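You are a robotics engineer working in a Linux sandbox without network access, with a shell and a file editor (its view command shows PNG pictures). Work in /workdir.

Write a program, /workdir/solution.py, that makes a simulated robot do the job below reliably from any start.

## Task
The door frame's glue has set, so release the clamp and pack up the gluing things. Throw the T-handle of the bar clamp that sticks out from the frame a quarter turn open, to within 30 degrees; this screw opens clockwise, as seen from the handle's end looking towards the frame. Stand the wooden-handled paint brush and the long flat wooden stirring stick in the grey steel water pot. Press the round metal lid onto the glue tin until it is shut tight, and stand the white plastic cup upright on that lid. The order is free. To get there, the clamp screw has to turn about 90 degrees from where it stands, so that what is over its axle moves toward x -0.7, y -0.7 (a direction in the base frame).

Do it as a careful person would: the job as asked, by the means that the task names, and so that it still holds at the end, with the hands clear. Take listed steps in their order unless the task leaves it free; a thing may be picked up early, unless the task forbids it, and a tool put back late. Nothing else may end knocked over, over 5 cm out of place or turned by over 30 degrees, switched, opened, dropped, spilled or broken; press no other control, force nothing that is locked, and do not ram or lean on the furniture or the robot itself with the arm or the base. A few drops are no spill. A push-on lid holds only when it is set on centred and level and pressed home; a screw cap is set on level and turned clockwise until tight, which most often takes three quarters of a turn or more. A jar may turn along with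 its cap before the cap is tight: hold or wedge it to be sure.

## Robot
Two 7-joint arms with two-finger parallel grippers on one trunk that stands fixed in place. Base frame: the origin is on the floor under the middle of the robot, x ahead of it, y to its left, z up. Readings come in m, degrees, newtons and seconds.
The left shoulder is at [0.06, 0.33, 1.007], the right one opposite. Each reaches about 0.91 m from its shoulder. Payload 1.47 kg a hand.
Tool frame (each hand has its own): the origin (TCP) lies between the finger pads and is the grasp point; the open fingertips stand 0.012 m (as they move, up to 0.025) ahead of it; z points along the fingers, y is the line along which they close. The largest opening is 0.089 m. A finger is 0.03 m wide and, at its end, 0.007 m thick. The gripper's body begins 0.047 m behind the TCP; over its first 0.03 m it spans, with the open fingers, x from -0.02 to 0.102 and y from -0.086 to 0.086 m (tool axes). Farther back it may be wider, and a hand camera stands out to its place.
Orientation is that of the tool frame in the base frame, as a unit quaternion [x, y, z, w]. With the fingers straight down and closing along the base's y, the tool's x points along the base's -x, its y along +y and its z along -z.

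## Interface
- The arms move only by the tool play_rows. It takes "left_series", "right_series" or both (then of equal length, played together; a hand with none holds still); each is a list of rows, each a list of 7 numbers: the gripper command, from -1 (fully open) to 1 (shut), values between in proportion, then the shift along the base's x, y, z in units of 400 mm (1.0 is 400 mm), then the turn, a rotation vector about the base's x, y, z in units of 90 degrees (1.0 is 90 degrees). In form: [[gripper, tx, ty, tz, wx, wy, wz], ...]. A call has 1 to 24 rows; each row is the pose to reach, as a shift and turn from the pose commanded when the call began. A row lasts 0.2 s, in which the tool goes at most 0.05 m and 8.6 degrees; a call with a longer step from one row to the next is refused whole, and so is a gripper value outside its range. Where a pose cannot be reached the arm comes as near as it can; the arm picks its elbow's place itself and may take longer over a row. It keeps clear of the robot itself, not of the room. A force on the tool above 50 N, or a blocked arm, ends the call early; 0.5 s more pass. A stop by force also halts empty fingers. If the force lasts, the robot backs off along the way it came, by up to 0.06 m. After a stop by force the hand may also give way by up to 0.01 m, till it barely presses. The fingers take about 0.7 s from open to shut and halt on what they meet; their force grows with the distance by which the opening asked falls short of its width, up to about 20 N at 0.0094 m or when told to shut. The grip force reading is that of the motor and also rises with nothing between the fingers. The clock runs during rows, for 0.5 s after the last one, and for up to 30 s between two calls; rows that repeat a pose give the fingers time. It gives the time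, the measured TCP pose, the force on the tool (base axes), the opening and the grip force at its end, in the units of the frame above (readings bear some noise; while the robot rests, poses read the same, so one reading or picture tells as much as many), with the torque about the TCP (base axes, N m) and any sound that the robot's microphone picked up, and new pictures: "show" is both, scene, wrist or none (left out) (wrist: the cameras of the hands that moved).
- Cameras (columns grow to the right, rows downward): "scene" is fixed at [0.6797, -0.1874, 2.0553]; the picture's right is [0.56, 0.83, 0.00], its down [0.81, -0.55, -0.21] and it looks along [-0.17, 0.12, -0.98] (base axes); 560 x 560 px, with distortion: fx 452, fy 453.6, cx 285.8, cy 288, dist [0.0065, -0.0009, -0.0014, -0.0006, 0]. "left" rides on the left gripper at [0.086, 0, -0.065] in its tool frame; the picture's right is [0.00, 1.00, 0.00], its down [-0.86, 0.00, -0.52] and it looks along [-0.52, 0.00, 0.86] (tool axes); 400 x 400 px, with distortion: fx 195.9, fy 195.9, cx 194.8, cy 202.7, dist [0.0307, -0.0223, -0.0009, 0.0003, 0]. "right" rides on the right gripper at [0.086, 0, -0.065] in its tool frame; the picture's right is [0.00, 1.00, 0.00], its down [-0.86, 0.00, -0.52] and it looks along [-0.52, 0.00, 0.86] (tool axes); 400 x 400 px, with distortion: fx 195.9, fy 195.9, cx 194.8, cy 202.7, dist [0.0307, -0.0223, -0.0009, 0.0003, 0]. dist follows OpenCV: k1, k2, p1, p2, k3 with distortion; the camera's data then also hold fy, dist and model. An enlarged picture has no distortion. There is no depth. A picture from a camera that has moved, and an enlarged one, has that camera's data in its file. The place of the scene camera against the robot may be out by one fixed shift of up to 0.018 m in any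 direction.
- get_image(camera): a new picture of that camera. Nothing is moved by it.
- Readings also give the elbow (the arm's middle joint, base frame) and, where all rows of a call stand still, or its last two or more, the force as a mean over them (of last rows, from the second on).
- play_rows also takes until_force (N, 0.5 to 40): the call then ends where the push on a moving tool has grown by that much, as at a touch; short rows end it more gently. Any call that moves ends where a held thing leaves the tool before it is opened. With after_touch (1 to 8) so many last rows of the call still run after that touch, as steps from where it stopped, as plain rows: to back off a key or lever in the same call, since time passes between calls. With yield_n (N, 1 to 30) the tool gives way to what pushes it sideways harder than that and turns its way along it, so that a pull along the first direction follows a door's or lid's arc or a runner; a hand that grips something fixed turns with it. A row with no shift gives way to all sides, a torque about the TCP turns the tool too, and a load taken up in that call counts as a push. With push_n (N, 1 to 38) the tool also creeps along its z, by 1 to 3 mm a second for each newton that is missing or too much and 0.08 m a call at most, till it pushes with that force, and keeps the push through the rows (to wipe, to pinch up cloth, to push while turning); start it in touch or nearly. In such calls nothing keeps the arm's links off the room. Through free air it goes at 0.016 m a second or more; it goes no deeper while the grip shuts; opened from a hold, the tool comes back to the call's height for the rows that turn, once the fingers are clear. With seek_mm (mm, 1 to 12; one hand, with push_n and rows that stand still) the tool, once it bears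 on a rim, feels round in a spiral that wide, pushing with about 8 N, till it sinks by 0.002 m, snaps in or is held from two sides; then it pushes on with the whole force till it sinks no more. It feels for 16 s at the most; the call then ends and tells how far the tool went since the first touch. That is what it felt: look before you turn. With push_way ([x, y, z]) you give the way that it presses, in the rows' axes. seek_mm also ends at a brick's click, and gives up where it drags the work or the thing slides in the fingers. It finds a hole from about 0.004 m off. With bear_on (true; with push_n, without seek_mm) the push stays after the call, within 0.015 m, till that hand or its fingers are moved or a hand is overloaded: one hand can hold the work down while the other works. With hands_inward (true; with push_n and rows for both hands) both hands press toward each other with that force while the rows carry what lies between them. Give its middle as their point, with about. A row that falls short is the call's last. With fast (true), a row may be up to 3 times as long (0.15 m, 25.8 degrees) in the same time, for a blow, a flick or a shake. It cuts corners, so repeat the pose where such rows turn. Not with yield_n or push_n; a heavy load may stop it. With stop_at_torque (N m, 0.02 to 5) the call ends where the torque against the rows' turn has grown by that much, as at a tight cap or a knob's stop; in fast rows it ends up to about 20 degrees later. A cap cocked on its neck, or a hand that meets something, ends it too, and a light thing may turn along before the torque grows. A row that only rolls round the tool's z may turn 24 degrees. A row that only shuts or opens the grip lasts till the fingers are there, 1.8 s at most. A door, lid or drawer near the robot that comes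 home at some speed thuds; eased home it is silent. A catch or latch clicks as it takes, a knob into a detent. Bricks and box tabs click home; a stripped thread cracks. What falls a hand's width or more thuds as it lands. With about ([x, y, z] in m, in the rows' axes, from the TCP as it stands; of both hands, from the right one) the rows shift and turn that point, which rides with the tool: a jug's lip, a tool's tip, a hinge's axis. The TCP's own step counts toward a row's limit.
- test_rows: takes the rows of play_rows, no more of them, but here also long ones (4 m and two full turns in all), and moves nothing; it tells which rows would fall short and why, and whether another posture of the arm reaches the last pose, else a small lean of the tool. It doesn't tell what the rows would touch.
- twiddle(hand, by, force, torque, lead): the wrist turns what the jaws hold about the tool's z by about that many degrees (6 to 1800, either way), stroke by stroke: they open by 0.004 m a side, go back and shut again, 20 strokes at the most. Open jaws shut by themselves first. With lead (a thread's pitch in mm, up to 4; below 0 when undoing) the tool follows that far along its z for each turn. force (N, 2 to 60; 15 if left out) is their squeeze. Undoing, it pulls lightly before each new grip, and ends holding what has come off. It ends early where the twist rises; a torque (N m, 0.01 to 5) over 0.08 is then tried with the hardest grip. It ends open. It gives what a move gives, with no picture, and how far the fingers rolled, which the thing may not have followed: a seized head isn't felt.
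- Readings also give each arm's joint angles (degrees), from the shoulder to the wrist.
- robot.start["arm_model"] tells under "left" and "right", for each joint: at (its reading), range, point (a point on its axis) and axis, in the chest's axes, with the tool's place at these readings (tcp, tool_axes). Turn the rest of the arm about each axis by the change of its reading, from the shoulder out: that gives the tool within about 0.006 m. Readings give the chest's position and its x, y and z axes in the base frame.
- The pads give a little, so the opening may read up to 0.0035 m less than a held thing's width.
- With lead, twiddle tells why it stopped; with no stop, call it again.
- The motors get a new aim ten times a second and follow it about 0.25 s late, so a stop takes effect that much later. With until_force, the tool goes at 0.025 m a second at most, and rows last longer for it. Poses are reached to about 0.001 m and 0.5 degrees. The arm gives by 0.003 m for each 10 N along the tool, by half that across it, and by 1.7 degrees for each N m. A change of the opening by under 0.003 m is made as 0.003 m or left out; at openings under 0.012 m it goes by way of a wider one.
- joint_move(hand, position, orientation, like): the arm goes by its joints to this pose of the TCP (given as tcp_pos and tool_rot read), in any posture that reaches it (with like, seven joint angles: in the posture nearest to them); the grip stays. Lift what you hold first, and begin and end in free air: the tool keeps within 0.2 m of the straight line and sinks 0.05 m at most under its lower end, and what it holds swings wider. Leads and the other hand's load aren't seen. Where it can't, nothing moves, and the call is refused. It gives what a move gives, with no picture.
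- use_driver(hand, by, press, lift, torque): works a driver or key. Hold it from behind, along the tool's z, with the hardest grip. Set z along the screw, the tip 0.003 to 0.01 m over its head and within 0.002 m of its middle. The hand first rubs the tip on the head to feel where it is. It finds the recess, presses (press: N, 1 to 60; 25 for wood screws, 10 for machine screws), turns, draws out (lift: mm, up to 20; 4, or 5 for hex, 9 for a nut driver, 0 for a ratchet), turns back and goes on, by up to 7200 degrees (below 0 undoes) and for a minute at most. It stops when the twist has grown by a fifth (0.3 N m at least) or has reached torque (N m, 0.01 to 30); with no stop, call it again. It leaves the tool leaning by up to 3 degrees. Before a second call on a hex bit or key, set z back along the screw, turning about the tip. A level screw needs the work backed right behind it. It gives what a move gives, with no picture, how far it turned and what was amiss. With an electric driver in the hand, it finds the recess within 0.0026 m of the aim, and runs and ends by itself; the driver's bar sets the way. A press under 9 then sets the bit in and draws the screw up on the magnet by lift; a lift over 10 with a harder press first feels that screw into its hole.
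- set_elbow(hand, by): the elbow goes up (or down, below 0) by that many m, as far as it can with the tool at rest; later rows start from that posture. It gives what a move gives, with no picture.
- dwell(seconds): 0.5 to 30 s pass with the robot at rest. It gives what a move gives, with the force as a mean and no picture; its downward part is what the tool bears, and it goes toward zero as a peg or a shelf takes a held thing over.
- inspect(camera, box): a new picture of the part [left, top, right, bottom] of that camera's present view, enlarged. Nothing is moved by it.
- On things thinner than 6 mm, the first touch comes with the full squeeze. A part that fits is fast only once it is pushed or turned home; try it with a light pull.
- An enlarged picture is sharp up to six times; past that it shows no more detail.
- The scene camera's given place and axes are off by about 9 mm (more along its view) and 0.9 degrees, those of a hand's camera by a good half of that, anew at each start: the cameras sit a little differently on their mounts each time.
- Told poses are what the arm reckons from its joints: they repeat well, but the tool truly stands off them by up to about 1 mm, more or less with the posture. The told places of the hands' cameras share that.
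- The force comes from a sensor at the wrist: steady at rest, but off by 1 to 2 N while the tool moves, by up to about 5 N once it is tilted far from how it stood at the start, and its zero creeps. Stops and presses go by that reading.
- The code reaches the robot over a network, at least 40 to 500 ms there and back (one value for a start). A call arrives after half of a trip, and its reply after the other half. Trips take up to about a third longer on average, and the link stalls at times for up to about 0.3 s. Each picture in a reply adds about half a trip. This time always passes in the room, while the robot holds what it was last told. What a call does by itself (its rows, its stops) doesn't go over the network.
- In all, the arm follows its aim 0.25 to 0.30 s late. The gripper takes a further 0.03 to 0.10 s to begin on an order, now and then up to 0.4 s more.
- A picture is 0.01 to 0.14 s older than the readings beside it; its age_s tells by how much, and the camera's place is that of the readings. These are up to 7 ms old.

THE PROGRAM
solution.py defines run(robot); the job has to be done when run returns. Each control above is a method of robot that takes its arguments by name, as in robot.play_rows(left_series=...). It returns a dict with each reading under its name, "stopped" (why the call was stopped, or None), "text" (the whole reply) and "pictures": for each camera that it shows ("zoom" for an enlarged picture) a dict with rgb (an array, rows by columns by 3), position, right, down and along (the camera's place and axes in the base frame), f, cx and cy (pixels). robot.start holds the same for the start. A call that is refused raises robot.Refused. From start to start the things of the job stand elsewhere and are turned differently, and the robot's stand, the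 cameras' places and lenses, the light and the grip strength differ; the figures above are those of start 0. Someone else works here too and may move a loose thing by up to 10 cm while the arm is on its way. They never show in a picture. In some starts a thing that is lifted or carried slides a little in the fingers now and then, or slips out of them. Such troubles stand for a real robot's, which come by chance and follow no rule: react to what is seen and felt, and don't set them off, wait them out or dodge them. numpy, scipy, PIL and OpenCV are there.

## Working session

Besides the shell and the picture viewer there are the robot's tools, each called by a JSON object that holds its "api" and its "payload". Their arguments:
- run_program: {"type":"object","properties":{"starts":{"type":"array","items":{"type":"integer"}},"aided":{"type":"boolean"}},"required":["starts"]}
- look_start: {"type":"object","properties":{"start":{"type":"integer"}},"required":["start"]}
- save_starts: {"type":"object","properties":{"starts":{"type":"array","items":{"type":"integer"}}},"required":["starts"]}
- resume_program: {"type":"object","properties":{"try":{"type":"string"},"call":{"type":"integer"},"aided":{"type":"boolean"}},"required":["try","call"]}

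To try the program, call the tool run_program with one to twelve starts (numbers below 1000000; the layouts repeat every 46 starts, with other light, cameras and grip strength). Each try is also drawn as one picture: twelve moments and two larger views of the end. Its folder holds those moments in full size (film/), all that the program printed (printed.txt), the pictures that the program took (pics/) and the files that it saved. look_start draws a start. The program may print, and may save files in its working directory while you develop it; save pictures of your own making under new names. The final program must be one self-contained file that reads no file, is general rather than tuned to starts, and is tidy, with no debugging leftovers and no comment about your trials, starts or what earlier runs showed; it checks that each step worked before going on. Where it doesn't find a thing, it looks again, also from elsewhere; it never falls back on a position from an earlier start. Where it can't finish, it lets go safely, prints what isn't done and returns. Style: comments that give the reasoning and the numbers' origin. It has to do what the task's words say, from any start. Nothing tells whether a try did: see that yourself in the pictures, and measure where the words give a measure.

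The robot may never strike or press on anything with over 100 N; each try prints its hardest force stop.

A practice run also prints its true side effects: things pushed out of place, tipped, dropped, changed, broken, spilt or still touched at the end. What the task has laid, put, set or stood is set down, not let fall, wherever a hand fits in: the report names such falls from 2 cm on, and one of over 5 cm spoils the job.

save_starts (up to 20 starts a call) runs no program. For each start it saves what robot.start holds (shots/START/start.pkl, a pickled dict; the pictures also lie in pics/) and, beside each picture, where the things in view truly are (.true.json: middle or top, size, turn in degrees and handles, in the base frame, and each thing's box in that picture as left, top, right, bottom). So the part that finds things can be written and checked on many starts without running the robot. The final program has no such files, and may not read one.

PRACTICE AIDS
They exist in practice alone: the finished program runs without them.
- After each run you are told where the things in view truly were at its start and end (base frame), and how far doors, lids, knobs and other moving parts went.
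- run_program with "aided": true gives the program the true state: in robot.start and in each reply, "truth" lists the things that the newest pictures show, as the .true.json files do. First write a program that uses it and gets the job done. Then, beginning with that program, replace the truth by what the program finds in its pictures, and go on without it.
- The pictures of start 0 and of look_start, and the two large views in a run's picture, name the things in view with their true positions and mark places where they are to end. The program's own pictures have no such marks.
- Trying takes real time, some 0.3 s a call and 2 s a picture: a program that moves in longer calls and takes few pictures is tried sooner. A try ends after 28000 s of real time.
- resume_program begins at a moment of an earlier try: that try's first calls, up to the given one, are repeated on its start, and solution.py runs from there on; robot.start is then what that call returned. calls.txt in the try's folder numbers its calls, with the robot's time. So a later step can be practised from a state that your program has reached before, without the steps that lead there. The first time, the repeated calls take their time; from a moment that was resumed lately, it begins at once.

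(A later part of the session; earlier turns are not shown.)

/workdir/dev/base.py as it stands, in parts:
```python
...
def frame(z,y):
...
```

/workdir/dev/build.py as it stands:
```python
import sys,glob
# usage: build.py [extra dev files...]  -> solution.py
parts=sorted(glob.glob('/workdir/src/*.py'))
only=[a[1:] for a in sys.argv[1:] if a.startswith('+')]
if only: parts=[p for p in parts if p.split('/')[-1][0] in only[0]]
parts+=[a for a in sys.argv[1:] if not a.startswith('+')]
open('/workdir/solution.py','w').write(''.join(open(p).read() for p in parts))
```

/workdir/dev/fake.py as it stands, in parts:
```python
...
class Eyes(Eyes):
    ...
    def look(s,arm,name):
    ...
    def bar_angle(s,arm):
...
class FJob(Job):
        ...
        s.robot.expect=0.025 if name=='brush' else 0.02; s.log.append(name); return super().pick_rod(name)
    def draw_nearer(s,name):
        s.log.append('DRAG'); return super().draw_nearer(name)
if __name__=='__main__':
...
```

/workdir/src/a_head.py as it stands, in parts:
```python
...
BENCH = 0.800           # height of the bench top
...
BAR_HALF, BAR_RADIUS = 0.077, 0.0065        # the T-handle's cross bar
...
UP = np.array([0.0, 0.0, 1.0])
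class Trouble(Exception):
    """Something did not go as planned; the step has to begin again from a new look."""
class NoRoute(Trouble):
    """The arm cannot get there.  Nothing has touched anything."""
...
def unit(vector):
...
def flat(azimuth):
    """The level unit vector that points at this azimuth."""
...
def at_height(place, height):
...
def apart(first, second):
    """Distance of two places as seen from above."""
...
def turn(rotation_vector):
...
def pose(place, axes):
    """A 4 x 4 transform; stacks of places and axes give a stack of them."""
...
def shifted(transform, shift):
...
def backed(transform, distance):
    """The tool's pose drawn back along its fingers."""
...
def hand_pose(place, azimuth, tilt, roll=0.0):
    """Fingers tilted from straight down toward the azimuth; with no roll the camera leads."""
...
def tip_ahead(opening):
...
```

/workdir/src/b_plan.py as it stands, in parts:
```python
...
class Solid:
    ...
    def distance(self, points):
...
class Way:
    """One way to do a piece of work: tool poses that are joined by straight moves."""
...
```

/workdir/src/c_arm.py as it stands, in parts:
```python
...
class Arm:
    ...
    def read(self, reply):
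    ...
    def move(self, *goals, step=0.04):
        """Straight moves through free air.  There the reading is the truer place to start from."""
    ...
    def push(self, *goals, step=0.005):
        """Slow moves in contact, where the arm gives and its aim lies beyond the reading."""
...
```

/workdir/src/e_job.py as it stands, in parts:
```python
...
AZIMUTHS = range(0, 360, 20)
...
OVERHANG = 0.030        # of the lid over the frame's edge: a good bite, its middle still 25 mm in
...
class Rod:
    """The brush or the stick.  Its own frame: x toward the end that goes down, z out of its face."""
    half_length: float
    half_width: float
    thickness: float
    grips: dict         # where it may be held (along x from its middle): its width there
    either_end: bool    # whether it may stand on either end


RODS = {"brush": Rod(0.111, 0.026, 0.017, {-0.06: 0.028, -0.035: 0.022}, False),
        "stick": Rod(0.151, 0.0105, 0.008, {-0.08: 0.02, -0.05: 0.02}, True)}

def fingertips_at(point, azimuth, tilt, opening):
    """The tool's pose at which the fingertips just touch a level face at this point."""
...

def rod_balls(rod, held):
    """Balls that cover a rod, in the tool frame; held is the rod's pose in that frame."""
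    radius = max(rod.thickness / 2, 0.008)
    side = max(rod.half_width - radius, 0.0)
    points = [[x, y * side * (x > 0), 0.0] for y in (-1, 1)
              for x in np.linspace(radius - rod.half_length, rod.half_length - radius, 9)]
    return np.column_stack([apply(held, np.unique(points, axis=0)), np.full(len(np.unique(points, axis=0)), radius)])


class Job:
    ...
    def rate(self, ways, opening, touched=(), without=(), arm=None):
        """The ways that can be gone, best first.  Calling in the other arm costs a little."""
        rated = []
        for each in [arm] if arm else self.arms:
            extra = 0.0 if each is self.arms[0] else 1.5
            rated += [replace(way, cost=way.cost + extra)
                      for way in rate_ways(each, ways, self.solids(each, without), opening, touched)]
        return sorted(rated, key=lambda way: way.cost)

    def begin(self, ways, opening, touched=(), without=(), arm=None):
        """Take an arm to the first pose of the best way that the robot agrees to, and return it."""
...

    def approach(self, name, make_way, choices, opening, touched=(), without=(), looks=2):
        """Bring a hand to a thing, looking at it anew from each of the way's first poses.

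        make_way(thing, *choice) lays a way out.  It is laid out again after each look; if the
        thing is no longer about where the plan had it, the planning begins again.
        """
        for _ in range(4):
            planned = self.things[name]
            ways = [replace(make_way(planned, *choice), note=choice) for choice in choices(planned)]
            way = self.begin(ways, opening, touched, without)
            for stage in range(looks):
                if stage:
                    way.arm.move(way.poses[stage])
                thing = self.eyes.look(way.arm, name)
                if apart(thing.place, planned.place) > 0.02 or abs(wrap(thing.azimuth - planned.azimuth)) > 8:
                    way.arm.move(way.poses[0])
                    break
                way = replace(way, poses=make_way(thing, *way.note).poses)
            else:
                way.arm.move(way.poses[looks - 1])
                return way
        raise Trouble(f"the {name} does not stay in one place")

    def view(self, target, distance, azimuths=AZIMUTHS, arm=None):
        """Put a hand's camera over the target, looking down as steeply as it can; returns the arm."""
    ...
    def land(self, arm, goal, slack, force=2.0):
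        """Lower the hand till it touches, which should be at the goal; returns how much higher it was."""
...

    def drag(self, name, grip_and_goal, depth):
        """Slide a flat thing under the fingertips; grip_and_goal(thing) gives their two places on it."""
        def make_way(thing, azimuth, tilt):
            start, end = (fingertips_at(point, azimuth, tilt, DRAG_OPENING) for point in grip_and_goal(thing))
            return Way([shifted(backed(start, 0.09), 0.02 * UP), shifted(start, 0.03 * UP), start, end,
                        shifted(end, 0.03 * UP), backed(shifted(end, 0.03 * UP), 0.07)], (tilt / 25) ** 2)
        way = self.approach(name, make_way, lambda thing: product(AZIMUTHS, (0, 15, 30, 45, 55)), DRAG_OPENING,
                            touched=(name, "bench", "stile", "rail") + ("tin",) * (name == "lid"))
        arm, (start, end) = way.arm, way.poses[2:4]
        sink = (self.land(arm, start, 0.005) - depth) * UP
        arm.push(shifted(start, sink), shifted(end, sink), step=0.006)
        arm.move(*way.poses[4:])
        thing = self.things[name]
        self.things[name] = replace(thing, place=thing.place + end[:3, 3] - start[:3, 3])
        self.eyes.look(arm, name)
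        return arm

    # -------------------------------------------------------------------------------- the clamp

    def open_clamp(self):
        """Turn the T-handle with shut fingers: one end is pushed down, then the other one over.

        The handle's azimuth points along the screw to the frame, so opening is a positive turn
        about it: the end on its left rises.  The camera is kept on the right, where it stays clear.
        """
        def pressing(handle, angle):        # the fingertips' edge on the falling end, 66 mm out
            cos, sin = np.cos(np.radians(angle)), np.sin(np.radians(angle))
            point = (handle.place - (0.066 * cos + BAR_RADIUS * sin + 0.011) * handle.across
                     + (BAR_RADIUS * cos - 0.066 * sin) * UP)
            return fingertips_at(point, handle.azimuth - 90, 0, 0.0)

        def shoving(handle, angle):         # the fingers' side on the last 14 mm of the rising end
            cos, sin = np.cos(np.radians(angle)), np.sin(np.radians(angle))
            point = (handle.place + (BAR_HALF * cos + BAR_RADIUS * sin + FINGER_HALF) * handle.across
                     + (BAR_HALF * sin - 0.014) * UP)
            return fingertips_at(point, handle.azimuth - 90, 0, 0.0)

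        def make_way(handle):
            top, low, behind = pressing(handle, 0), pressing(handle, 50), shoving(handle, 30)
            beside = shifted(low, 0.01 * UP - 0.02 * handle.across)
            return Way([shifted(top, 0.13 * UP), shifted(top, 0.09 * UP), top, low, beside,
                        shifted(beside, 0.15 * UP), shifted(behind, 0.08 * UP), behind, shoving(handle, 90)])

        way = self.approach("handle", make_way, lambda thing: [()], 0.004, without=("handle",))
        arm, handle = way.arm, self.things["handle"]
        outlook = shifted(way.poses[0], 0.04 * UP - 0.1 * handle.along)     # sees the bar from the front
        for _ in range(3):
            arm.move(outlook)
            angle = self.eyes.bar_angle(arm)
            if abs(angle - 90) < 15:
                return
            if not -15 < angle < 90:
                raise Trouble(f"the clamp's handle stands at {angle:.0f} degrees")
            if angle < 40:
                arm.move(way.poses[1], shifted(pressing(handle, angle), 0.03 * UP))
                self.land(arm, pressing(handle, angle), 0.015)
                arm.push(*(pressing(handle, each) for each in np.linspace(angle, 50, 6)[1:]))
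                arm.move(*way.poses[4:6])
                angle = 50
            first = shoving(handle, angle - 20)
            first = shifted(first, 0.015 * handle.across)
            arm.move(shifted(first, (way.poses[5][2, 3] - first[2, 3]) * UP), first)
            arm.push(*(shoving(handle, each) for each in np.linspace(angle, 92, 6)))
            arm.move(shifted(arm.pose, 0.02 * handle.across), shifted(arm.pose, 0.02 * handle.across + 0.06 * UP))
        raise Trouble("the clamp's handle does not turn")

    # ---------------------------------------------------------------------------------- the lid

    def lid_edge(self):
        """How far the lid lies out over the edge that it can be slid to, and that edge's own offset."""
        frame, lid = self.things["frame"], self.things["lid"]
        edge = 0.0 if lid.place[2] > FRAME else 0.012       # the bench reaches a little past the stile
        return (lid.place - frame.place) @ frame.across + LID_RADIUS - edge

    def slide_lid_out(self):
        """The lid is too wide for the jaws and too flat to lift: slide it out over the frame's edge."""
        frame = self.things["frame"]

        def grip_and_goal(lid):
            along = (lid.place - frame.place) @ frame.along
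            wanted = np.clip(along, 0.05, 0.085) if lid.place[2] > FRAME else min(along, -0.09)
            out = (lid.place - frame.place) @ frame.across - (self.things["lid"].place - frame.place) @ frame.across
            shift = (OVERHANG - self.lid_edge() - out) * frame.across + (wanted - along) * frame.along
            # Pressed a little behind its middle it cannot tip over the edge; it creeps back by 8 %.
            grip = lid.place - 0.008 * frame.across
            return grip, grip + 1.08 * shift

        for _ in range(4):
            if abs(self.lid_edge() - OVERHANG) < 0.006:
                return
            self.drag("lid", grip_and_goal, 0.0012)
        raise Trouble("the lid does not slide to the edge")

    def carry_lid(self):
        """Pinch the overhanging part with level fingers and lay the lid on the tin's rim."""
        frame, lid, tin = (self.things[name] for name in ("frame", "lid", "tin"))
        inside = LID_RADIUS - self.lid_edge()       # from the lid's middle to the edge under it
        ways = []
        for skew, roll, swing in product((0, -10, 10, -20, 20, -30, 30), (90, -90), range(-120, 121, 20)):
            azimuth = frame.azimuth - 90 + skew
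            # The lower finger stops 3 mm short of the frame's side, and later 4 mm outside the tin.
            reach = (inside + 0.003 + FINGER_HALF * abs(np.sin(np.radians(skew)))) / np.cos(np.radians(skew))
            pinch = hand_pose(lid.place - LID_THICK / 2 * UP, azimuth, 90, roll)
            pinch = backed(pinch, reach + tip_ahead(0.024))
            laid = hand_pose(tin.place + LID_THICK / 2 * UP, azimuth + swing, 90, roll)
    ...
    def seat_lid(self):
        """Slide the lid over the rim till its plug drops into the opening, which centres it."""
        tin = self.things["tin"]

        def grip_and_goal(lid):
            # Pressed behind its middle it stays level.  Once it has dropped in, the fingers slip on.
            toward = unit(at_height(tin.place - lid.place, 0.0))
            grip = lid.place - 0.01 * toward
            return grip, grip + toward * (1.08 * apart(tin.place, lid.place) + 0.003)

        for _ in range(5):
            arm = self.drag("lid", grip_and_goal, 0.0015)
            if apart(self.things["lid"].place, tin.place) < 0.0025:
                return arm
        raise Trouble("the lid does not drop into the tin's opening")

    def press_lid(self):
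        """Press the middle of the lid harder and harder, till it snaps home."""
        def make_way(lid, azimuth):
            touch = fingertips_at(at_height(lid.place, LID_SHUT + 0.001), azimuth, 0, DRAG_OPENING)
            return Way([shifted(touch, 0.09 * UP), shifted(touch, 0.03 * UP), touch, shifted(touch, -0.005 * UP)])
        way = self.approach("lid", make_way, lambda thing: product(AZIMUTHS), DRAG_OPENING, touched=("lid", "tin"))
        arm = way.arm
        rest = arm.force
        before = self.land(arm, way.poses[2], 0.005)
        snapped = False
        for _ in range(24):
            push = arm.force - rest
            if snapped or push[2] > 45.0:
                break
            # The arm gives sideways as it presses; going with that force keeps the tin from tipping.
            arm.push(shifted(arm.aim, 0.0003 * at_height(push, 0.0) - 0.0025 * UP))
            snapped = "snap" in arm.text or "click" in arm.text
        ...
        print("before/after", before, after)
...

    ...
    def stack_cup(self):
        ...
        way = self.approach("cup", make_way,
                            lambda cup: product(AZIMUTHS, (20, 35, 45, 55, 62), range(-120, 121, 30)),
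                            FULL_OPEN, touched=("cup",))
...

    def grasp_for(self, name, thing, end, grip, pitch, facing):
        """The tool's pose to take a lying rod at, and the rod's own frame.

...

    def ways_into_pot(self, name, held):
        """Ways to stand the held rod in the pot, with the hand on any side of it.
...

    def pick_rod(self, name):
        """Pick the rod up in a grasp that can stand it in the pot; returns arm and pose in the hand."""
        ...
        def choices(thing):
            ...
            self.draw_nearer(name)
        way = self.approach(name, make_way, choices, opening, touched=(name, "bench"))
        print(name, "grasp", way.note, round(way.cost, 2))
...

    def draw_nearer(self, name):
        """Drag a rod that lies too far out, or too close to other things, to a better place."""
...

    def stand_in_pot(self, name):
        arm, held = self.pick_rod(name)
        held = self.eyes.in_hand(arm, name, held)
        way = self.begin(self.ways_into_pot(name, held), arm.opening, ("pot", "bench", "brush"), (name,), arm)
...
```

```bash
cd /workdir; python3 - <<'EOF'
s=open('src/e_job.py').read()
a=s.index('    def open_clamp(self):'); b=s.index('    # ---------------------------------------------------------------------------------- the lid')
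s=s[:a]+'''    def open_clamp(self):
        """Push one end of the T-handle down and round with the shut fingers; about 2 N turn it.

        The handle's azimuth points along the screw to the frame.  Seen that way the screw opens
        clockwise, so the end on the right has to go down.  The hand leans to that side, the more so
        the farther the bar has turned, which keeps it clear of the end that rises.
        """
        def on_bar(handle, angle, lean, roll, gap=0.0):
            tilt = lean + (58.0 - lean) * angle / 90.0
            spoke = turn(angle * handle.along) @ -handle.across
            face = np.cross(spoke, handle.along)
            corner = 0.007 * abs(np.sin(np.radians(tilt - angle)))      # a fingertip is 7 mm thick
            point = handle.place + 0.062 * spoke + (BAR_RADIUS + corner + gap) * face
            return backed(hand_pose(point, handle.azimuth + 90, tilt, roll), tip_ahead(0.0))

        def make_way(handle, lean, roll):
            arc = [on_bar(handle, angle, lean, roll) for angle in (0, 30, 60, 90)]
            away = backed(arc[-1], 0.05)
            return Way([on_bar(handle, 0, lean, roll, 0.13), on_bar(handle, 0, lean, roll, 0.06), *arc,
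                        away, shifted(away, 0.12 * UP)], abs(lean - 25) / 20)

        way = self.approach("handle", make_way, lambda handle: product((10, 25, 40), (90, -90)), 0.0,
                            without=("handle",))
        arm, handle = way.arm, self.things["handle"]
        angle = self.eyes.bar_angle(arm)
        for _ in range(3):
            if abs(angle - 90) < 15:
                arm.move(way.poses[0] if angle == 0 else way.poses[-1])
                return
            if not -20 < angle < 90:
                break
            arm.move(on_bar(handle, angle, *way.note, 0.03))
            arm.push(*(on_bar(handle, each, *way.note) for each in np.linspace(angle, 91, 10)))
            arm.move(*way.poses[-2:])
            angle = self.eyes.bar_angle(arm)
        raise Trouble(f"the clamp's handle stands at {angle:.0f} degrees")

'''+s[b:]
open('src/e_job.py','w').write(s)
EOF
(python3 dev/fake.py $(seq 0 2 45) > /tmp/f0.txt &  python3 dev/fake.py $(seq 1 2 45) > /tmp/f1.txt; wait); sort -n /tmp/f0.txt /tmp/f1.txt | sed 's/,0.0)/)/g; s/r://g' | cut -c1-220
```

```text
0 FAIL no way within reach 0s 341 
1 ok 5s 1566 l:3.2(25,-90) 0.8(20,15) 0.4(20,15) 0.6(0.03,) 0.3(140) 0.0(140,) 0.7(40,35) brush 1.3(1,-0.06,15,1) 0.3(260,) stick 3.0(-1,-0.08,0.0,1) 0.6(260,)
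2 ok 5s 1469 1.2(25,-90) 0.5(280) 0.0(280) 0.8(0.03,) 0.3(100) 0.0(100,) 1.1(0.0,35,30) brush 0.7(1,-0.06,30,1) 0.5(200,) stick 1.6(-1,-0.08,30,1) 0.9(200,)
3 ok 5s 1343 1.3(25,-90) 0.5(280) 0.0(280) 0.8(0.03,) 0.3(100) 0.1(100,) 0.8(20,35) brush 0.7(1,-0.06,30,1) 0.5(340,) stick 1.9(1,-0.08,15,1) 0.6(340,)
4 FAIL no way within reach 0s 333 
5 ok 5s 2064 l:3.0(25,-90) 0.5(0.0) 0.0(0.0) 0.5(0.03,) 0.3(140) 0.0(140,) 2.2(0.0,45) brush 2.8(1,-0.06,30,1) 0.6(240,) stick DRAG 1.7(340,15) 1.0(1,-0.08,15,1) 0.5(240,)
6 FAIL no way within reach 0s 329 
7 FAIL no way within reach 0s 320 
8 FAIL no way within reach 0s 322 
9 ok 5s 1800 l:3.2(25,-90) 0.8(20,15) 0.4(20,15) 0.6(0.03,) 0.3(140) 0.0(140,) 0.8(20,35) brush 3.0(1,-0.06,30,1) 0.4(240,) stick 0.5(-1,-0.08,30,1) 0.4(240,)
10 ok 5s 1564 0.8(25,-90) 0.4(300) 0.0(300) 1.0(0.03,) 0.8(80) 0.6(80,) 1.0(40,35) brush 1.2(1,-0.06,30,1) 0.5(200,) stick 0.6(1,-0.08,30,1) 0.5(200,)
11 ok 5s 1725 l:3.0(25,-90) 0.4(20) 0.0(20) 0.5(0.03,) 0.3(140) 0.0(140,) 1.2(0.0,35) brush 2.5(1,-0.04,30,1) 0.8(300,) stick 2.6(1,-0.08,0.0,1) 1.1(285,)
12 FAIL no way within reach 0s 330 
13 ok 5s 1464 1.3(25,-90) 0.5(280) 0.0(280) 1.1(0.03,) 0.3(80) 0.1(60,) 0.7(20,35) brush 3.9(1,-0.04,0.0,1) 1.3(20,) stick 0.6(1,-0.08,30,1) 0.5(20,)
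14 ok 5s 1749 l:6.7(25,90) 0.8(20,15) 0.4(20,15) 0.6(0.03,) 0.3(340) 0.0(340,) 0.6(0.0,35) brush 1.3(1,-0.06,45,1) 0.5(120,) stick 1.1(-1,-0.08,45,1) 0.9(120,)
15 ok 5s 1467 1.8(40,-90) 0.5(300) 0.0(300) 1.2(0.03,) 0.3(120) 0.1(120,) 0.7(40,35) brush 1.0(1,-0.06,45,1) 0.4(0.0,) stick 2.9(1,-0.05,45,1) 0.6(0.0,)
16 FAIL no way within reach 5s 1340 l:3.2(25,-90) 0.8(20,15) 0.4(20,15) 0.6(0.03,) 0.3(140) 0.0(140,) 1.3(0.0,35) brush 2.7(1,-0.04,15,1) 1.0(260,) stick DRAG
17 FAIL no way within reach 0s 362 
18 ok 5s 1574 1.0(25,-90) 0.5(300) 0.0(300) 0.8(0.03,) 0.3(100) 0.0(100,) 0.9(20,35) brush 1.6(1,-0.06,30,1) 0.7(220,) stick 0.6(-1,-0.08,30,1) 0.5(220,)
19 FAIL no way within reach 0s 334 
20 FAIL no way within reach 0s 346 
21 FAIL no way within reach 0s 343 
22 ok 5s 1810 l:3.2(25,-90) 0.8(20,15) 0.4(20,15) 0.6(0.03,) 0.3(140) 0.0(140,) 1.9(20,45) brush DRAG 1.8(0.0,15) 3.2(1,-0.04,15,1) 0.7(240,) stick 1.2(1,-0.08,15,1) 0.4(240,)
23 ok 5s 1788 l:3.2(25,-90) 0.8(20,15) 0.4(20,15) 0.6(0.03,) 0.3(140) 0.0(140,) 0.9(0.0,35) brush 3.6(1,-0.06,15,1) 1.2(280,) stick 0.9(-1,-0.08,15,1) 0.4(280,)
24 FAIL no way within reach 0s 319 
25 ok 5s 1562 1.1(25,-90) 0.4(280) 0.0(280) 0.9(0.03,) 0.3(80) 0.0(80,) 0.7(0.0,35) brush 2.0(1,-0.06,30,1) 0.4(260,) stick 1.5(-1,-0.08,30,1) 1.3(260,)
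26 FAIL no way within reach 0s 352 
27 ok 5s 1678 l:3.2(25,-90) 0.8(20,15) 0.4(20,15) 0.6(0.03,) 0.3(140) 0.0(140,) 0.7(40,35) brush DRAG 0.3(40) 3.6(1,-0.04,15,1) 1.1(280,) stick 3.3(1,-0.08,0.0,1) 0.6(280,)
28 FAIL no way within reach 0s 357 
29 FAIL no way within reach 0s 326 
30 FAIL no way within reach 0s 321 
31 FAIL no way within reach 0s 339 
32 FAIL no way within reach 0s 325 
33 FAIL no way within reach 0s 332 
34 ok 5s 1472 1.1(25,-90) 0.7(320) 0.0(320) 0.8(0.03,) 0.3(80) 0.0(80,) 0.7(20,35) brush DRAG 2.5(80) 3.4(1,-0.06,15,1) 0.6(0.0,) stick 0.5(-1,-0.08,30,1) 0.5(0.0,)
35 FAIL no way within reach 0s 341 
36 FAIL no way within reach 0s 319 
37 FAIL no way within reach 0s 331 
38 FAIL no way within reach 0s 343 
39 FAIL no way within reach 0s 349 
40 FAIL no way within reach 0s 342 
41 FAIL no way within reach 0s 328 
42 ok 6s 1835 l:3.2(25,-90) 0.8(20,15) 0.4(20,15) 0.6(0.03,) 0.3(140) 0.0(140,) 1.1(0.0,35) brush 4.3(1,-0.06,0.0,1) 1.5(240,) stick 2.7(-1,-0.08,0.0,1) 0.6(240,)
43 FAIL no way within reach 0s 339 
44 FAIL no way within reach 0s 322 
45 FAIL no way within reach 0s 344 
```

```bash
cd /workdir; python3 dev/why.py 0 24 16 | cut -c1-200
```

```text
no way within reach
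right 6 ways 6 starts
   (0, 0, (25, 90), 'miss 0.000 lee 32 gap -0.005 other arm haste 0', array([ 69.,  40.,  -1.,  65., -12.,  52., 119.]))
   (0, 0, (25, -90), 'miss 0.000 lee 32 gap -0.004 other arm haste 0', array([ 68.,  40.,   0.,  65., -12.,  52., -61.]))
   (0, 0, (40, 90), 'miss 0.000 lee 43 gap 0.000 other arm haste 0', array([ 77.,  32., -10.,  87., -23.,  27., 132.]))
   (0, 0, (40, 90), 'miss 0.000 lee 51 gap -0.003 other arm haste 0', array([ 87.,  33., -23.,  88., -10.,  25., 124.]))
left 6 ways 18 starts
   (15, 7, (10, 90), 'miss 0.000 lee 8 gap 0.003 self haste 9', array([  2., -16.,  25., 173., -92.,  47.,  65.]))
   (15, 7, (25, 90), 'miss 0.000 lee 8 gap 0.002 self haste 13', array([-31., -28.,  59., 173., -86.,  31.,  64.]))
   (15, 7, (25, 90), 'miss 0.000 lee 8 gap 0.003 self haste 9', array([  2., -16.,  25., 173., -92.,  47.,  65.]))
   (15, 7, (25, 90), 'miss 0.000 lee 8 gap 0.003 self haste 11', array([-15., -20.,  43., 173., -90.,  41.,  65.]))
0 FAIL no way within reach []
no way within reach
right 6 ways 9 starts
   (0, 0, (10, 90), 'miss 0.000 lee 20 gap -0.009 other arm haste 0', array([ 69.,  44.,  -0.,  53.,  -4.,  74., 114.]))
   (0, 0, (10, -90), 'miss 0.000 lee 20 gap -0.015 other hand haste 0', array([ 69.,  44.,   0.,  53.,  -4.,  74., -65.]))
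   (0, 0, (25, 90), 'miss 0.000 lee 50 gap -0.005 other arm haste 0', array([ 71.,  29.,  -1.,  83., -14.,  46., 123.]))
   (0, 0, (25, -90), 'miss 0.000 lee 50 gap -0.025 other hand haste 0', array([ 70.,  29.,   0.,  83., -15.,  46., -57.]))
left 6 ways 20 starts
   (11, 5, (25, -90), 'miss 0.000 lee 16 gap -0.001 self haste 9', array([ 40.,  33.,  12., 165.,  84., -59., 111.]))
   (11, 5, (40, -90), 'miss 0.000 lee 17 gap -0.001 self haste 5', array([ 26.,  40.,  23., 164.,  82., -71., 112.]))
   (11, 5, (40, -90), 'miss 0.000 lee 17 gap -0.003 self haste 6', array([ 55.,  35.,   1., 164.,  87., -54., 114.]))
   (8, 3, (10, 90), 'miss 0.000 lee 2 gap -0.004 self haste 14', array([ -5., -35.,  21., 179., -27.,  22.,  -6.]))
24 FAIL no way within reach []
no way within reach
right 90 ways 51 starts
   (7, 3, (60, 15), 'miss 0.000 lee 41 gap -0.011 tin haste 10', array([ -2.,  46.,  -1.,  74.,  17.,  54., -71.]))
   (7, 3, (60, 15), 'miss 0.000 lee 41 gap -0.011 tin haste 10', array([ -3.,  46.,   1.,  74.,  16.,  54., -71.]))
   (7, 3, (60, 30), 'miss 0.000 lee 50 gap -0.023 tin haste 8', array([ -8.,  42.,   3.,  83.,  36.,  47., -89.]))
   (7, 3, (300, 15), 'miss 0.000 lee 39 gap -0.006 tin haste 8', array([  7.,  47.,  -1.,  72., -16.,  56.,  75.]))
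left 90 ways 0 starts
16 FAIL no way within reach ['l:3.2(25,-90)', 'r:0.8(20,15)', 'r:0.4(20,15)', 'r:0.6(0.03,)', 'r:0.3(140,0.0)', 'r:0.0(140,)', 'r:1.3(0.0,35,0.0)', 'brush', 'r:2.7(1,-0.04,15,1)', 'r:1.0(260,)', 'stic
```

```bash
cd /workdir; python3 - <<'EOF'
s=open('src/e_job.py').read()
s=s.replace('''        def on_bar(handle, angle, lean, roll, gap=0.0):
            tilt = lean + (58.0 - lean) * angle / 90.0''','''        def on_bar(handle, angle, lean, aside, roll, gap=0.0):
            tilt = lean + (50.0 - lean) * angle / 90.0''')
s=s.replace('''            return backed(hand_pose(point, handle.azimuth + 90, tilt, roll), tip_ahead(0.0))

        def make_way(handle, lean, roll):
            arc = [on_bar(handle, angle, lean, roll) for angle in (0, 30, 60, 90)]
            away = backed(arc[-1], 0.05)
            return Way([on_bar(handle, 0, lean, roll, 0.13), on_bar(handle, 0, lean, roll, 0.06), *arc,
                        away, shifted(away, 0.12 * UP)], abs(lean - 25) / 20)

        way = self.approach("handle", make_way, lambda handle: product((10, 25, 40), (90, -90)), 0.0,
                            without=("handle",))''','''            tool = hand_pose(point, handle.azimuth + 90, tilt, roll) @ pose(np.zeros(3), turn([0, aside, 0]))
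            return backed(tool, tip_ahead(0.0))

        def make_way(handle, *style):
            arc = [on_bar(handle, angle, *style) for angle in (0, 30, 60, 90)]
            away = shifted(arc[-1], -0.03 * handle.across)
            return Way([on_bar(handle, 0, *style, 0.13), on_bar(handle, 0, *style, 0.06), *arc,
                        away, shifted(away, 0.17 * UP)], abs(style[1]) / 25)

        way = self.approach("handle", make_way, lambda handle: product((10, 30), (0, -15, 15, -30, 30), (90, -90)),
                            0.0, without=("handle",))''')
a=s.index('    def drag(self'); b=s.index('    # -------------------------------------------------------------------------------- the clamp')
s=s[:a]+'''    def drag(self, name, strokes, depth):
        """Slide a flat thing under the fingertips, which are pressed in by depth.

        strokes(thing) lists what would do: where to press on it, where to go, and at what cost.
        """
        def make_way(thing, number, azimuth, tilt):
            *points, cost = strokes(thing)[number]
            start, end = (fingertips_at(point, azimuth, tilt, DRAG_OPENING) for point in points)
            return Way([shifted(backed(start, 0.09), 0.02 * UP), shifted(start, 0.03 * UP), start, end,
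                        shifted(end, 0.03 * UP), backed(shifted(end, 0.03 * UP), 0.07)], cost + (tilt / 30) ** 2)

        way = self.approach(name, make_way, lambda thing: product(range(len(strokes(thing))), AZIMUTHS, (0, 15, 30, 45)),
                            DRAG_OPENING, touched=(name, "bench", "stile", "rail") + ("tin",) * (name == "lid"))
        arm, (start, end) = way.arm, way.poses[2:4]
        sink = (self.land(arm, start, 0.005) - depth) * UP
        arm.push(shifted(start, sink), shifted(end, sink), step=0.006)
        arm.move(*way.poses[4:])
        thing = self.things[name]
        self.things[name] = replace(thing, place=thing.place + end[:3, 3] - start[:3, 3])
        self.eyes.look(arm, name)

'''+s[b:]
s=s.replace('''    def lid_edge(self):
        """How far the lid lies out over the edge that it can be slid to, and that edge's own offset."""
        frame, lid = self.things["frame"], self.things["lid"]''','''    def overhang(self, lid):
        """How far the lid lies out over the edge of the frame, or of the bench if it is down there."""
        frame = self.things["frame"]''')
s=s.replace('''        def grip_and_goal(lid):
            along''','''        def strokes(lid):
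            along''')
s=s.replace('''            out = (lid.place - frame.place) @ frame.across - (self.things["lid"].place - frame.place) @ frame.across
            shift = (OVERHANG - self.lid_edge() - out) * frame.across''','''            shift = (OVERHANG - self.overhang(lid)) * frame.across''')
s=s.replace("return grip, grip + 1.08 * shift","return [(grip, grip + 1.08 * shift, 0.0)]").replace("abs(self.lid_edge() - OVERHANG)","abs(self.overhang(self.things[\"lid\"]) - OVERHANG)")
s=s.replace("LID_RADIUS - self.lid_edge()  ","LID_RADIUS - self.overhang(lid)")
s=s.replace('''        def grip_and_goal(lid):
            # Pressed''','''        def strokes(lid):
            # Pressed''').replace("return grip, grip + toward * (1.08 * apart(tin.place, lid.place) + 0.003)","return [(grip, grip + toward * (1.08 * apart(tin.place, lid.place) + 0.003), 0.0)]")
s=s.replace('arm = self.drag("lid", grip_and_goal','self.drag("lid", strokes').replace('self.drag("lid", grip_and_goal','self.drag("lid", strokes').replace('''                return arm
        raise Trouble("the lid does not drop''','''                return
        raise Trouble("the lid does not drop''')
s=s.replace('{-0.08: 0.02, -0.05: 0.02}','{-0.07: 0.02, -0.035: 0.02, -0.105: 0.02, 0.0: 0.02}')
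a=s.index('        for _ in range(3):\n            ways = [make_way(self.things[name]'); b=s.index('        way = self.approach(name, make_way, choices, opening')
s=s[:a]+'''        def strain(thing):      # what the best grasp of a rod that lay there would cost over an easy one
            ways = [make_way(thing, *choice) for choice in choices(thing)]
            best = self.rate(ways, opening, ("bench",), (name,), arm)
            return best[0].cost - min(styles.values()) if best else 9.0

        for _ in range(3):
            if strain(self.things[name]) < 4.0 or not self.shift_rod(name, strain):
                break
'''+s[b:]
a=s.index('    def draw_nearer'); b=s.index('    def stand_in_pot')
s=s[:a]+'''    def shift_rod(self, name, strain):
        """Drag a rod that lies too far out, or too close to other things, to where it is easier to take."""
        rod, arm, thing = RODS[name], self.arms[0], self.things[name]
        solids = self.solids(arm, (name, "bench")).values()
        line = at_height(thing.place, BENCH) + np.linspace(-1, 1, 13)[:, None] * rod.half_length * thing.along
        now, options = strain(thing), []
        for azimuth, length in product(range(0, 360, 30), (0.05, 0.1, 0.15)):
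            shift = length * flat(azimuth)
            swept = line + np.linspace(0, 1, 9)[:, None, None] * shift
            gaps = np.min([solid.distance(swept).min(1) for solid in solids], 0) - rod.half_width
            if gaps[1:].min() > min(0.015, gaps[0] - 0.002) and self.on_bench(swept[-1]):
                moved = replace(thing, place=thing.place + shift)
                options.append((strain(moved) + apart(moved.place, arm.chain.shoulder) + 5 * length, shift))
        options = sorted((each for each in options if each[0] < now + 2.0), key=lambda each: each[0])[:5]
        print("drag", name, now, options)
        try:
            self.drag(name, lambda rod: [(rod.place, rod.place + shift, cost) for cost, shift in options], 0.002)
        except NoRoute:
            return False
        return True

    def on_bench(self, points):
        frame = self.things["frame"]
        return ((points - frame.place) @ frame.across).max() < -0.01

'''+s[b:]
s=s.replace('''        rated = []
        for each in [arm] if arm else self.arms:''','''        rated = []
        for each in ([arm] if arm else self.arms) if ways else ():''')
open('src/e_job.py','w').write(s)
s=open('dev/fake.py').read()
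s=s.replace('''    def draw_nearer(s,name):
        s.log.append('DRAG'); return super().draw_nearer(name)''','''    def shift_rod(s,name,f):
        s.log.append('DRAG'); return super().shift_rod(name,f)''')
open('dev/fake.py','w').write(s)
EOF
cat > dev/all.sh <<'EOF'
export OMP_NUM_THREADS=1 OPENBLAS_NUM_THREADS=1
(python3 dev/fake.py $(seq 0 2 45) > /tmp/f0.txt &  python3 dev/fake.py $(seq 1 2 45) > /tmp/f1.txt; wait); sort -n /tmp/f0.txt /tmp/f1.txt | sed 's/0\.0\([,)]\)/0\1/g; s/r://g; s/,)/)/g' > /tmp/fall.txt
EOF
bash dev/all.sh; awk '{$5=$5; print}' /tmp/fall.txt | sed -E 's/ [0-9.]+\(0,[0-9]+,[0-9]+\) [0-9.]+\(0,[0-9]+,[0-9]+\) ([0-9.]+)\(0.03\) [0-9.]+\(0,[0-9]+,[0-9]+\) [0-9.]+\([0-9]+\)/ L\1/' | cut -c1-200
```

```text
0 ok 6s 1465 2.6(30,-15,90) L0.6 0.7(20,35,0) brush 0.8(1,-0.06,30,1) 0.5(120) stick 0.9(-1,-0.07,30,1) 0.5(120)
1 ok 6s 1351 1.0(30,0,-90) L0.6 0.7(40,35,0) brush 1.3(1,-0.06,15,1) 0.3(260) stick 3.6(-1,-0.07,0,1) 0.7(260)
2 ok 6s 1383 0.6(30,0,-90) L0.8 1.1(0,35,30) brush 0.7(1,-0.06,30,1) 0.5(200) stick 1.3(-1,-0.07,30,1) 0.9(200)
3 ok 6s 1273 0.6(30,0,-90) L0.8 0.8(20,35,0) brush 0.7(1,-0.06,30,1) 0.5(340) stick 1.7(1,-0.07,15,1) 0.5(340)
4 ok 8s 1556 2.6(30,-15,90) L0.6 0.8(40,35,0) brush 3.0(1,-0.06,15,1) 0.5(80) stick DRAG 4.1(1,20,30) 1.3(1,-0.07,15,1) 0.5(80)
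5 ok 8s 1666 1.4(10,15,-90) L0.4 2.2(0,45,0) brush 2.8(1,-0.06,30,1) 0.6(240) stick DRAG 3.6(0,340,30) 1.1(-1,-0.07,15,1) 0.4(240)
6 ok 8s 1399 2.6(30,-15,90) L0.6 0.7(20,35,0) brush 3.9(1,-0.06,15,1) 0.4(280) stick DRAG 4.4(0,340,30) 0.7(1,-0.07,30,1) 0.7(280)
7 FAIL no way within reach 7s 1298 2.6(30,-15,90) L0.7 1.9(20,45,0) brush 2.4(1,-0.04,15,1) 0.6(260) stick DRAG
8 ok 7s 1541 2.6(30,-15,90) L0.6 0.6(340,35,0) brush DRAG 3.5(0,40,15) 1.4(1,-0.06,15,1) 0.5(300) stick 0.6(-1,-0.07,30,1) 0.5(300)
9 ok 6s 1584 1.0(30,0,-90) L0.6 0.8(20,35,0) brush 3.0(1,-0.06,30,1) 0.4(240) stick 0.5(-1,-0.07,30,1) 0.4(240)
10 ok 7s 1517 0.5(30,0,-90) L1.0 1.0(40,35,0) brush 1.2(1,-0.06,30,1) 0.5(200) stick 0.6(1,-0.07,30,1) 0.5(200)
11 ok 7s 1443 1.4(30,15,-90) L0.4 1.2(0,35,0) brush 2.5(1,-0.04,30,1) 0.8(300) stick 2.7(1,-0.07,0,1) 1.1(285)
12 ok 8s 1583 2.6(30,-15,90) L0.7 0.8(60,35,0) brush DRAG 3.5(0,80,0) 2.2(1,-0.06,15,1) 0.6(260) stick 1.6(-1,-0.07,15,1) 0.8(245)
13 ok 6s 1382 0.6(30,0,-90) L1.0 0.7(20,35,0) brush 3.9(1,-0.04,0,1) 1.3(20) stick 0.6(1,-0.07,30,1) 0.5(20)
14 ok 6s 1629 1.7(30,15,-90) L0.7 0.6(0,35,0) brush 1.3(1,-0.06,45,1) 0.5(120) stick 1.1(-1,-0.07,45,1) 0.9(120)
15 ok 6s 1393 1.9(30,0,-90) L1.1 0.7(40,35,0) brush 1.0(1,-0.06,45,1) 0.4(0) stick 2.2(1,-0.07,45,1) 0.9(0)
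16 ok 8s 1588 1.0(30,0,-90) L0.6 1.3(0,35,0) brush 2.7(1,-0.04,15,1) 1.0(260) stick DRAG 9.5(2,60,45) 3.2(-1,-0.07,30,1) 0.6(260)
17 ok 6s 1477 2.6(30,-15,90) L0.6 1.2(0,35,0) brush 2.2(1,-0.06,30,1) 0.6(260) stick 3.0(-1,-0.07,0,1) 0.7(260)
18 ok 6s 1503 0.5(30,0,-90) L0.8 0.9(20,35,0) brush 1.6(1,-0.06,30,1) 0.7(220) stick 0.6(-1,-0.07,30,1) 0.5(220)
19 ok 6s 1307 2.6(30,-15,90) L0.7 2.1(0,45,0) brush 4.3(1,-0.04,0,1) 1.1(260) stick 1.2(-1,-0.07,30,1) 0.8(245)
20 ok 8s 1682 2.6(30,-15,90) L0.6 0.6(340,35,0) brush DRAG 4.5(0,300,0) 3.2(1,-0.06,15,1) 0.8(100) stick 2.8(-1,-0.07,0,1) 0.8(100)
21 ok 6s 1456 2.6(30,-15,90) L0.6 0.9(40,20,0) brush 2.6(1,-0.04,15,1) 0.4(280) stick 0.5(-1,-0.07,30,1) 0.5(280)
22 ok 8s 1563 1.0(30,0,-90) L0.6 1.9(20,45,0) brush DRAG 5.7(1,20,15) 4.4(1,-0.04,0,1) 1.4(240) stick 1.2(1,-0.07,15,1) 0.4(240)
23 ok 6s 1578 1.0(30,0,-90) L0.6 0.9(0,35,0) brush 3.6(1,-0.06,15,1) 1.2(280) stick 0.7(-1,-0.07,30,1) 0.5(280)
24 ok 8s 1629 2.6(30,-15,90) L0.7 0.8(20,35,0) brush 1.7(1,-0.06,30,1) 0.4(60) stick DRAG 2.7(2,20,15) 1.1(-1,-0.07,15,1) 0.5(60)
25 ok 7s 1482 0.6(30,0,-90) L0.9 0.7(0,35,0) brush 2.0(1,-0.06,30,1) 0.4(260) stick 1.2(-1,-0.07,45,1) 0.8(260)
26 ok 6s 1397 2.6(30,-15,90) L0.6 0.6(340,35,0) brush 1.2(1,-0.06,15,1) 0.5(120) stick 0.6(-1,-0.07,30,1) 0.5(120)
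27 ok 7s 1514 1.0(30,0,-90) L0.6 0.7(40,35,0) brush DRAG 4.2(0,40,0) 3.3(1,-0.06,15,1) 0.6(280) stick 3.0(1,-0.04,15,1) 0.6(280)
28 ok 8s 1738 2.6(30,-15,90) L0.6 0.7(20,35,0) brush 0.8(1,-0.06,30,1) 0.5(120) stick DRAG 3.6(1,20,30) 0.7(1,-0.07,30,1) 0.6(120)
29 ok 6s 1320 2.6(30,-15,90) L0.6 1.5(0,45,0) brush 3.6(1,-0.06,0,1) 1.3(260) stick 2.4(-1,-0.07,0,1) 0.6(260)
30 ok 6s 1354 2.6(30,-15,90) L0.6 0.8(20,35,0) brush 1.8(1,-0.06,15,1) 0.3(120) stick 2.4(-1,-0.07,0,1) 0.9(120)
31 ok 9s 1703 2.6(30,-15,90) L0.6 0.9(20,35,0) brush 0.9(1,-0.06,30,1) 0.5(100) stick DRAG 3.4(1,20,30) 0.6(-1,-0.07,30,1) 0.6(100)
32 ok 8s 1369 2.6(30,-15,90) L0.6 1.0(0,35,0) brush 1.1(1,-0.06,15,1) 0.4(220) stick DRAG 7.8(0,20,15) 2.4(1,-0.07,0,1) 0.8(220)
33 ok 6s 1235 2.6(30,-15,90) L0.6 0.8(0,35,0) brush 1.5(1,-0.06,15,1) 0.4(240) stick 2.0(-1,-0.04,15,1) 0.6(240)
34 ok 7s 1500 0.6(30,0,-90) L0.8 0.7(20,35,0) brush DRAG 3.9(0,0,0) 2.8(1,-0.06,30,1) 0.4(0) stick 0.5(-1,-0.07,30,1) 0.5(0)
35 ok 6s 1403 2.6(30,-15,90) L0.6 0.6(340,35,0) brush 1.1(1,-0.06,30,1) 0.4(300) stick 2.5(-1,-0.07,0,1) 0.7(300)
36 ok 8s 1509 2.6(30,-15,90) L0.6 0.7(20,35,0) brush 0.6(1,-0.06,30,1) 0.3(120) stick DRAG 3.5(1,340,30) 0.7(-1,-0.07,30,1) 0.6(120)
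37 ok 6s 1465 2.6(30,-15,90) L0.8 1.0(40,35,0) brush 2.1(1,-0.06,15,1) 0.4(260) stick 2.6(-1,-0.07,15,1) 0.6(260)
38 ok 6s 1610 2.6(30,-15,90) L0.6 1.7(80,45,0) brush 1.6(1,-0.06,15,1) 0.5(260) stick 0.7(1,-0.07,30,1) 0.5(260)
39 ok 6s 1487 2.6(30,-15,90) L0.7 0.7(340,35,0) brush 1.4(1,-0.06,30,1) 0.4(300) stick 1.7(-1,-0.07,15,1) 0.5(300)
40 ok 8s 1406 2.6(30,-15,90) L0.6 0.6(0,35,0) brush DRAG 4.8(0,320,0) 3.5(1,-0.06,15,1) 0.5(300) stick 2.2(1,-0.07,0,1) 0.6(300)
41 ok 6s 1358 2.6(30,-15,90) L0.6 0.7(0,35,0) brush 1.0(1,-0.06,30,1) 0.4(280) stick 2.5(-1,-0.04,15,1) 0.6(280)
42 ok 6s 1599 1.0(30,0,-90) L0.6 1.1(0,35,0) brush 4.3(1,-0.06,0,1) 1.5(240) stick 2.4(-1,-0.07,0,1) 0.6(240)
43 ok 6s 1202 2.6(30,-15,90) L0.6 0.6(0,35,0) brush 1.7(1,-0.04,15,1) 0.3(260) stick 2.2(-1,-0.07,0,1) 0.7(260)
44 ok 6s 1458 2.6(30,-15,90) L0.6 0.8(20,35,0) brush 2.7(1,-0.06,15,1) 0.5(300) stick 0.9(1,-0.07,30,1) 0.8(285)
45 ok 6s 1373 2.6(30,-15,90) L0.6 0.9(340,35,0) brush 4.2(1,-0.04,0,1) 1.2(260) stick 0.6(1,-0.07,30,1) 0.5(260)
```

```bash
cd /workdir; python3 - <<'EOF'
s=open('src/e_job.py').read()
a=s.index('    def grasp_for'); b=s.index('    def ways_into_pot')
s=s[:a]+s[b:]
s=s.replace('''def rod_balls(rod, held):''','''def rod_grasp(rod, thing, end, grip, pitch):
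    """The tool's pose to take a lying rod at, and the rod's own frame.

    The fingers point toward the end that will go down by pitch, so that the hand is above its
    grip once the rod is upright.  The camera is on that end's side and keeps the rod in view.
    """
    azimuth = thing.azimuth + 180.0 * (end < 0)
    frame = pose(at_height(thing.place, BENCH + rod.thickness / 2), turn(azimuth * UP))
    # Tilted, the fingers cover the rod best about 9 mm behind the middle of their tips.
    point = at_height(thing.place, BENCH) + (grip + 0.009 * min(pitch / 30, 1)) * flat(azimuth)
    return fingertips_at(point, azimuth, pitch, rod.grips[grip]), frame


def rod_balls(rod, held):''')
a=s.index('    def pick_rod'); b=s.index('    def on_bench')
s=s[:a]+'''    def rod_styles(self, name):
        """The grasps (place on the rod, pitch) in which it can be stood in the pot, and their costs."""
        rod, styles = RODS[name], {}
        for (rank, grip), pitch in product(enumerate(rod.grips), (45, 30, 15, 0)):
            grasp, frame = rod_grasp(rod, self.things[name], 1, grip, pitch)
            ways = self.ways_into_pot(name, np.linalg.inv(grasp) @ frame)
            for best in self.rate(ways, rod.opening, ("pot", "bench", "brush"), (name,), self.arms[0])[:1]:
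                styles[grip, pitch] = best.cost + 0.5 * rank + ((pitch - 30) / 30) ** 2
        if not styles:
            raise NoRoute(f"no way to stand the {name} in the pot")
        return styles

    def rod_picking(self, name, styles):
        """How a way to pick the rod up is laid out, and the choices for it."""
        rod = RODS[name]

        def make_way(thing, end, *style):
            grasp = rod_grasp(rod, thing, end, *style)[0]
            inward = unit(at_height(self.arms[0].chain.shoulder - thing.place, 0.0))
            hover, low = shifted(grasp, 0.11 * UP + 0.03 * inward), shifted(grasp, 0.04 * UP)
            return Way([hover, low, grasp, low, hover], styles[style])
        return make_way, [(end, *style) for end in ((1, -1) if rod.either_end else (1,)) for style in styles]

    def ready_rod(self, name, styles):
        """Drag a rod that lies too far out, or too close to other things, to where it is easier to take."""
        rod, arm = RODS[name], self.arms[0]
        make_way, choices = self.rod_picking(name, styles)

        def strain(thing):      # what the best grasp of a rod that lay there would cost over an easy one
            best = self.rate([make_way(thing, *choice) for choice in choices], rod.opening, ("bench",), (name,), arm)
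            return best[0].cost - min(styles.values()) if best else 9.0

        for _ in range(3):
            thing, options = self.things[name], []
            now = strain(thing)
            if now < 3.5:
                return
            solids = self.solids(arm, (name, "bench")).values()
            line = at_height(thing.place, BENCH) + np.linspace(-1, 1, 13)[:, None] * rod.half_length * thing.along
            for azimuth, length in product(range(0, 360, 30), (0.05, 0.1, 0.15)):
                shift = length * flat(azimuth)
                swept = line + np.linspace(0, 1, 9)[:, None, None] * shift
                gaps = np.min([solid.distance(swept).min(1) for solid in solids], 0) - rod.half_width
                if gaps[1:].min() > min(0.015, gaps[0] - 0.002) and self.on_bench(swept[-1]):
                    moved = replace(thing, place=thing.place + shift)
                    nearer = apart(thing.place, arm.chain.shoulder) - apart(moved.place, arm.chain.shoulder)
                    options.append((strain(moved) + 5 * length - 6 * nearer, shift))
            options = sorted((each for each in options if each[0] < now), key=lambda each: each[0])[:5]
            print("drag", name, now, options)
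            try:
                self.drag(name, lambda seen: [(seen.place, seen.place + shift, cost) for cost, shift in options], 0.002)
            except NoRoute:
                return

    def pick_rod(self, name):
        """Pick the rod up in a grasp that can stand it in the pot; returns its pose in the hand."""
        rod, arm, styles = RODS[name], self.arms[0], self.rod_styles(name)
        self.ready_rod(name, styles)
        way = self.approach(name, *self.rod_picking(name, styles), rod.opening, (name, "bench"), arm=arm)
        print(name, "grasp", way.note, round(way.cost, 2))
        self.land(arm, way.poses[2], 0.005)
        arm.move(shifted(arm.pose, 0.0015 * UP))
        arm.grip(0.0)
        if abs(arm.width - rod.grips[way.note[1]]) > 0.007:
            raise Trouble(f"the fingers missed the {name}")
        held = np.linalg.inv(arm.pose) @ rod_grasp(rod, self.things[name], *way.note)[1]
        self.carrying = arm, Way([way.poses[3], arm.pose, way.poses[0]], note=rod.opening, posture=arm.posture)
        arm.load = rod_balls(rod, held)
        arm.move(*way.poses[3:], step=0.02)
        return held

'''+s[b:]
s=s.replace('''        arm, held = self.pick_rod(name)
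''','''        if name == "brush":     # once the brush stands, it may bar the way to a stick that lies far out
            self.ready_rod("stick", self.rod_styles("stick"))
        arm, held = self.arms[0], self.pick_rod(name)
''')
s=s.replace('''    either_end: bool    # whether it may stand on either end
''','''    opening: float      # of the fingers as they come down around it
    either_end: bool    # whether it may stand on either end
''').replace("0.022}, False)","0.022}, 0.05, False)").replace("0.0: 0.02}, True)","0.0: 0.02}, 0.042, True)")
s=s.replace("def approach(self, name, make_way, choices, opening, touched=(), without=(), looks=2):","def approach(self, name, make_way, choices, opening, touched=(), without=(), arm=None):")
s=s.replace("for choice in choices(planned)]","for choice in choices]").replace("way = self.begin(ways, opening, touched, without)\n            for stage in range(looks):","way = self.begin(ways, opening, touched, without, arm)\n            for stage in range(2):").replace("way.poses[looks - 1]","way.poses[1]")
s=s.replace('''        for _ in range(4):
            planned''','''        choices = list(choices)
        for _ in range(4):
            planned''')
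s=s.replace("lambda thing: product(range(len(strokes(thing)))","product(range(len(strokes(self.things[name])))").replace("lambda handle: product(","product(").replace("lambda thing: product(AZIMUTHS)","product(AZIMUTHS)").replace("lambda cup: product(","product(")
open('src/e_job.py','w').write(s)
s=open('dev/fake.py').read()
s=s.replace('''    def shift_rod(s,name,f):
        s.log.append('DRAG'); return super().shift_rod(name,f)''','''    def drag(s,name,*a):
        if name!='lid': s.log.append('DRAG-'+name)
        return super().drag(name,*a)''')
open('dev/fake.py','w').write(s)
EOF
bash dev/all.sh; grep -c " ok " /tmp/fall.txt; grep -E "FAIL|DRAG" /tmp/fall.txt | sed -E 's/ [0-9.]+\(0,[0-9]+,[0-9]+\) [0-9.]+\(0,[0-9]+,[0-9]+\) ([0-9.]+)\(0.03\) [0-9.]+\(0,[0-9]+,[0-9]+\) [0-9.]+\([0-9]+\)/ L\1/' | cut -d' ' -f1,2,8- | cut -c1-200; python3 dev/build.py +abce dev/eyes_truth.py
```

```text
46
4 ok DRAG-stick 3.0(0,20,30) brush 2.8(1,-0.06,15) 0.5(80) stick 2.3(-1,-0.07,0) 0.9(80)
5 ok DRAG-stick 2.1(0,320,30) brush 2.4(1,-0.06,30) 0.6(240) stick 0.7(-1,-0.07,15) 0.4(240)
6 ok DRAG-stick 2.0(0,0,30) brush 3.8(1,-0.06,15) 0.4(280) stick 0.9(1,-0.07,15) 0.5(280)
7 ok DRAG-stick 5.5(0,0,45) brush 1.9(1,-0.04,15) 0.6(260) stick DRAG-stick 4.3(3,0,15) 1.8(1,-0.07,0) 1.0(260)
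8 ok brush DRAG-brush 2.5(0,40,15) 1.2(1,-0.06,15) 0.5(300) stick 0.5(-1,-0.07,30) 0.5(300)
9 ok DRAG-stick 2.4(0,320,15) brush 0.8(1,-0.06,30) 0.4(240) stick 0.5(-1,-0.07,30) 0.4(240)
12 ok brush DRAG-brush 2.2(0,80,0) 2.0(1,-0.06,15) 0.6(260) stick 1.4(-1,-0.07,15) 0.8(245)
16 ok DRAG-stick 8.4(1,60,45) brush 2.5(1,-0.04,15) 1.0(260) stick 3.4(-1,-0.07,45) 0.6(260)
20 ok brush DRAG-brush 3.6(0,300,0) 3.0(1,-0.06,15) 0.7(100) stick 2.4(-1,-0.04,0) 0.7(100)
22 ok brush DRAG-brush 4.2(1,20,15) 3.9(1,-0.04,0) 1.4(240) stick 1.1(1,-0.07,15) 0.5(240)
24 ok brush 1.8(1,-0.06,30) 0.4(60) stick DRAG-stick 2.1(0,20,15) 0.8(-1,-0.07,15) 0.6(60)
27 ok brush DRAG-brush 3.2(0,40,0) 3.1(1,-0.06,15) 0.6(280) stick 2.4(1,-0.04,15) 0.6(280)
28 ok DRAG-stick 1.7(0,0,30) brush 0.8(1,-0.06,30) 0.5(120) stick 0.6(-1,-0.07,30) 0.6(120)
31 ok DRAG-stick 1.9(0,340,30) brush 0.8(1,-0.06,30) 0.5(100) stick 0.6(-1,-0.07,30) 0.6(100)
32 ok DRAG-stick 2.2(0,0,15) brush 1.2(1,-0.06,15) 0.4(220) stick 2.2(1,-0.07,0) 0.8(220)
34 ok brush DRAG-brush 3.9(1,0,0) 2.8(1,-0.06,30) 0.4(0) stick 0.5(-1,-0.07,30) 0.4(0)
36 ok DRAG-stick 2.6(0,0,30) brush 0.7(1,-0.06,30) 0.3(120) stick 1.0(-1,-0.07,30) 0.6(120)
40 ok brush DRAG-brush 3.8(0,320,0) 3.1(1,-0.06,15) 0.4(300) stick 1.8(1,-0.07,0) 0.6(300)
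```

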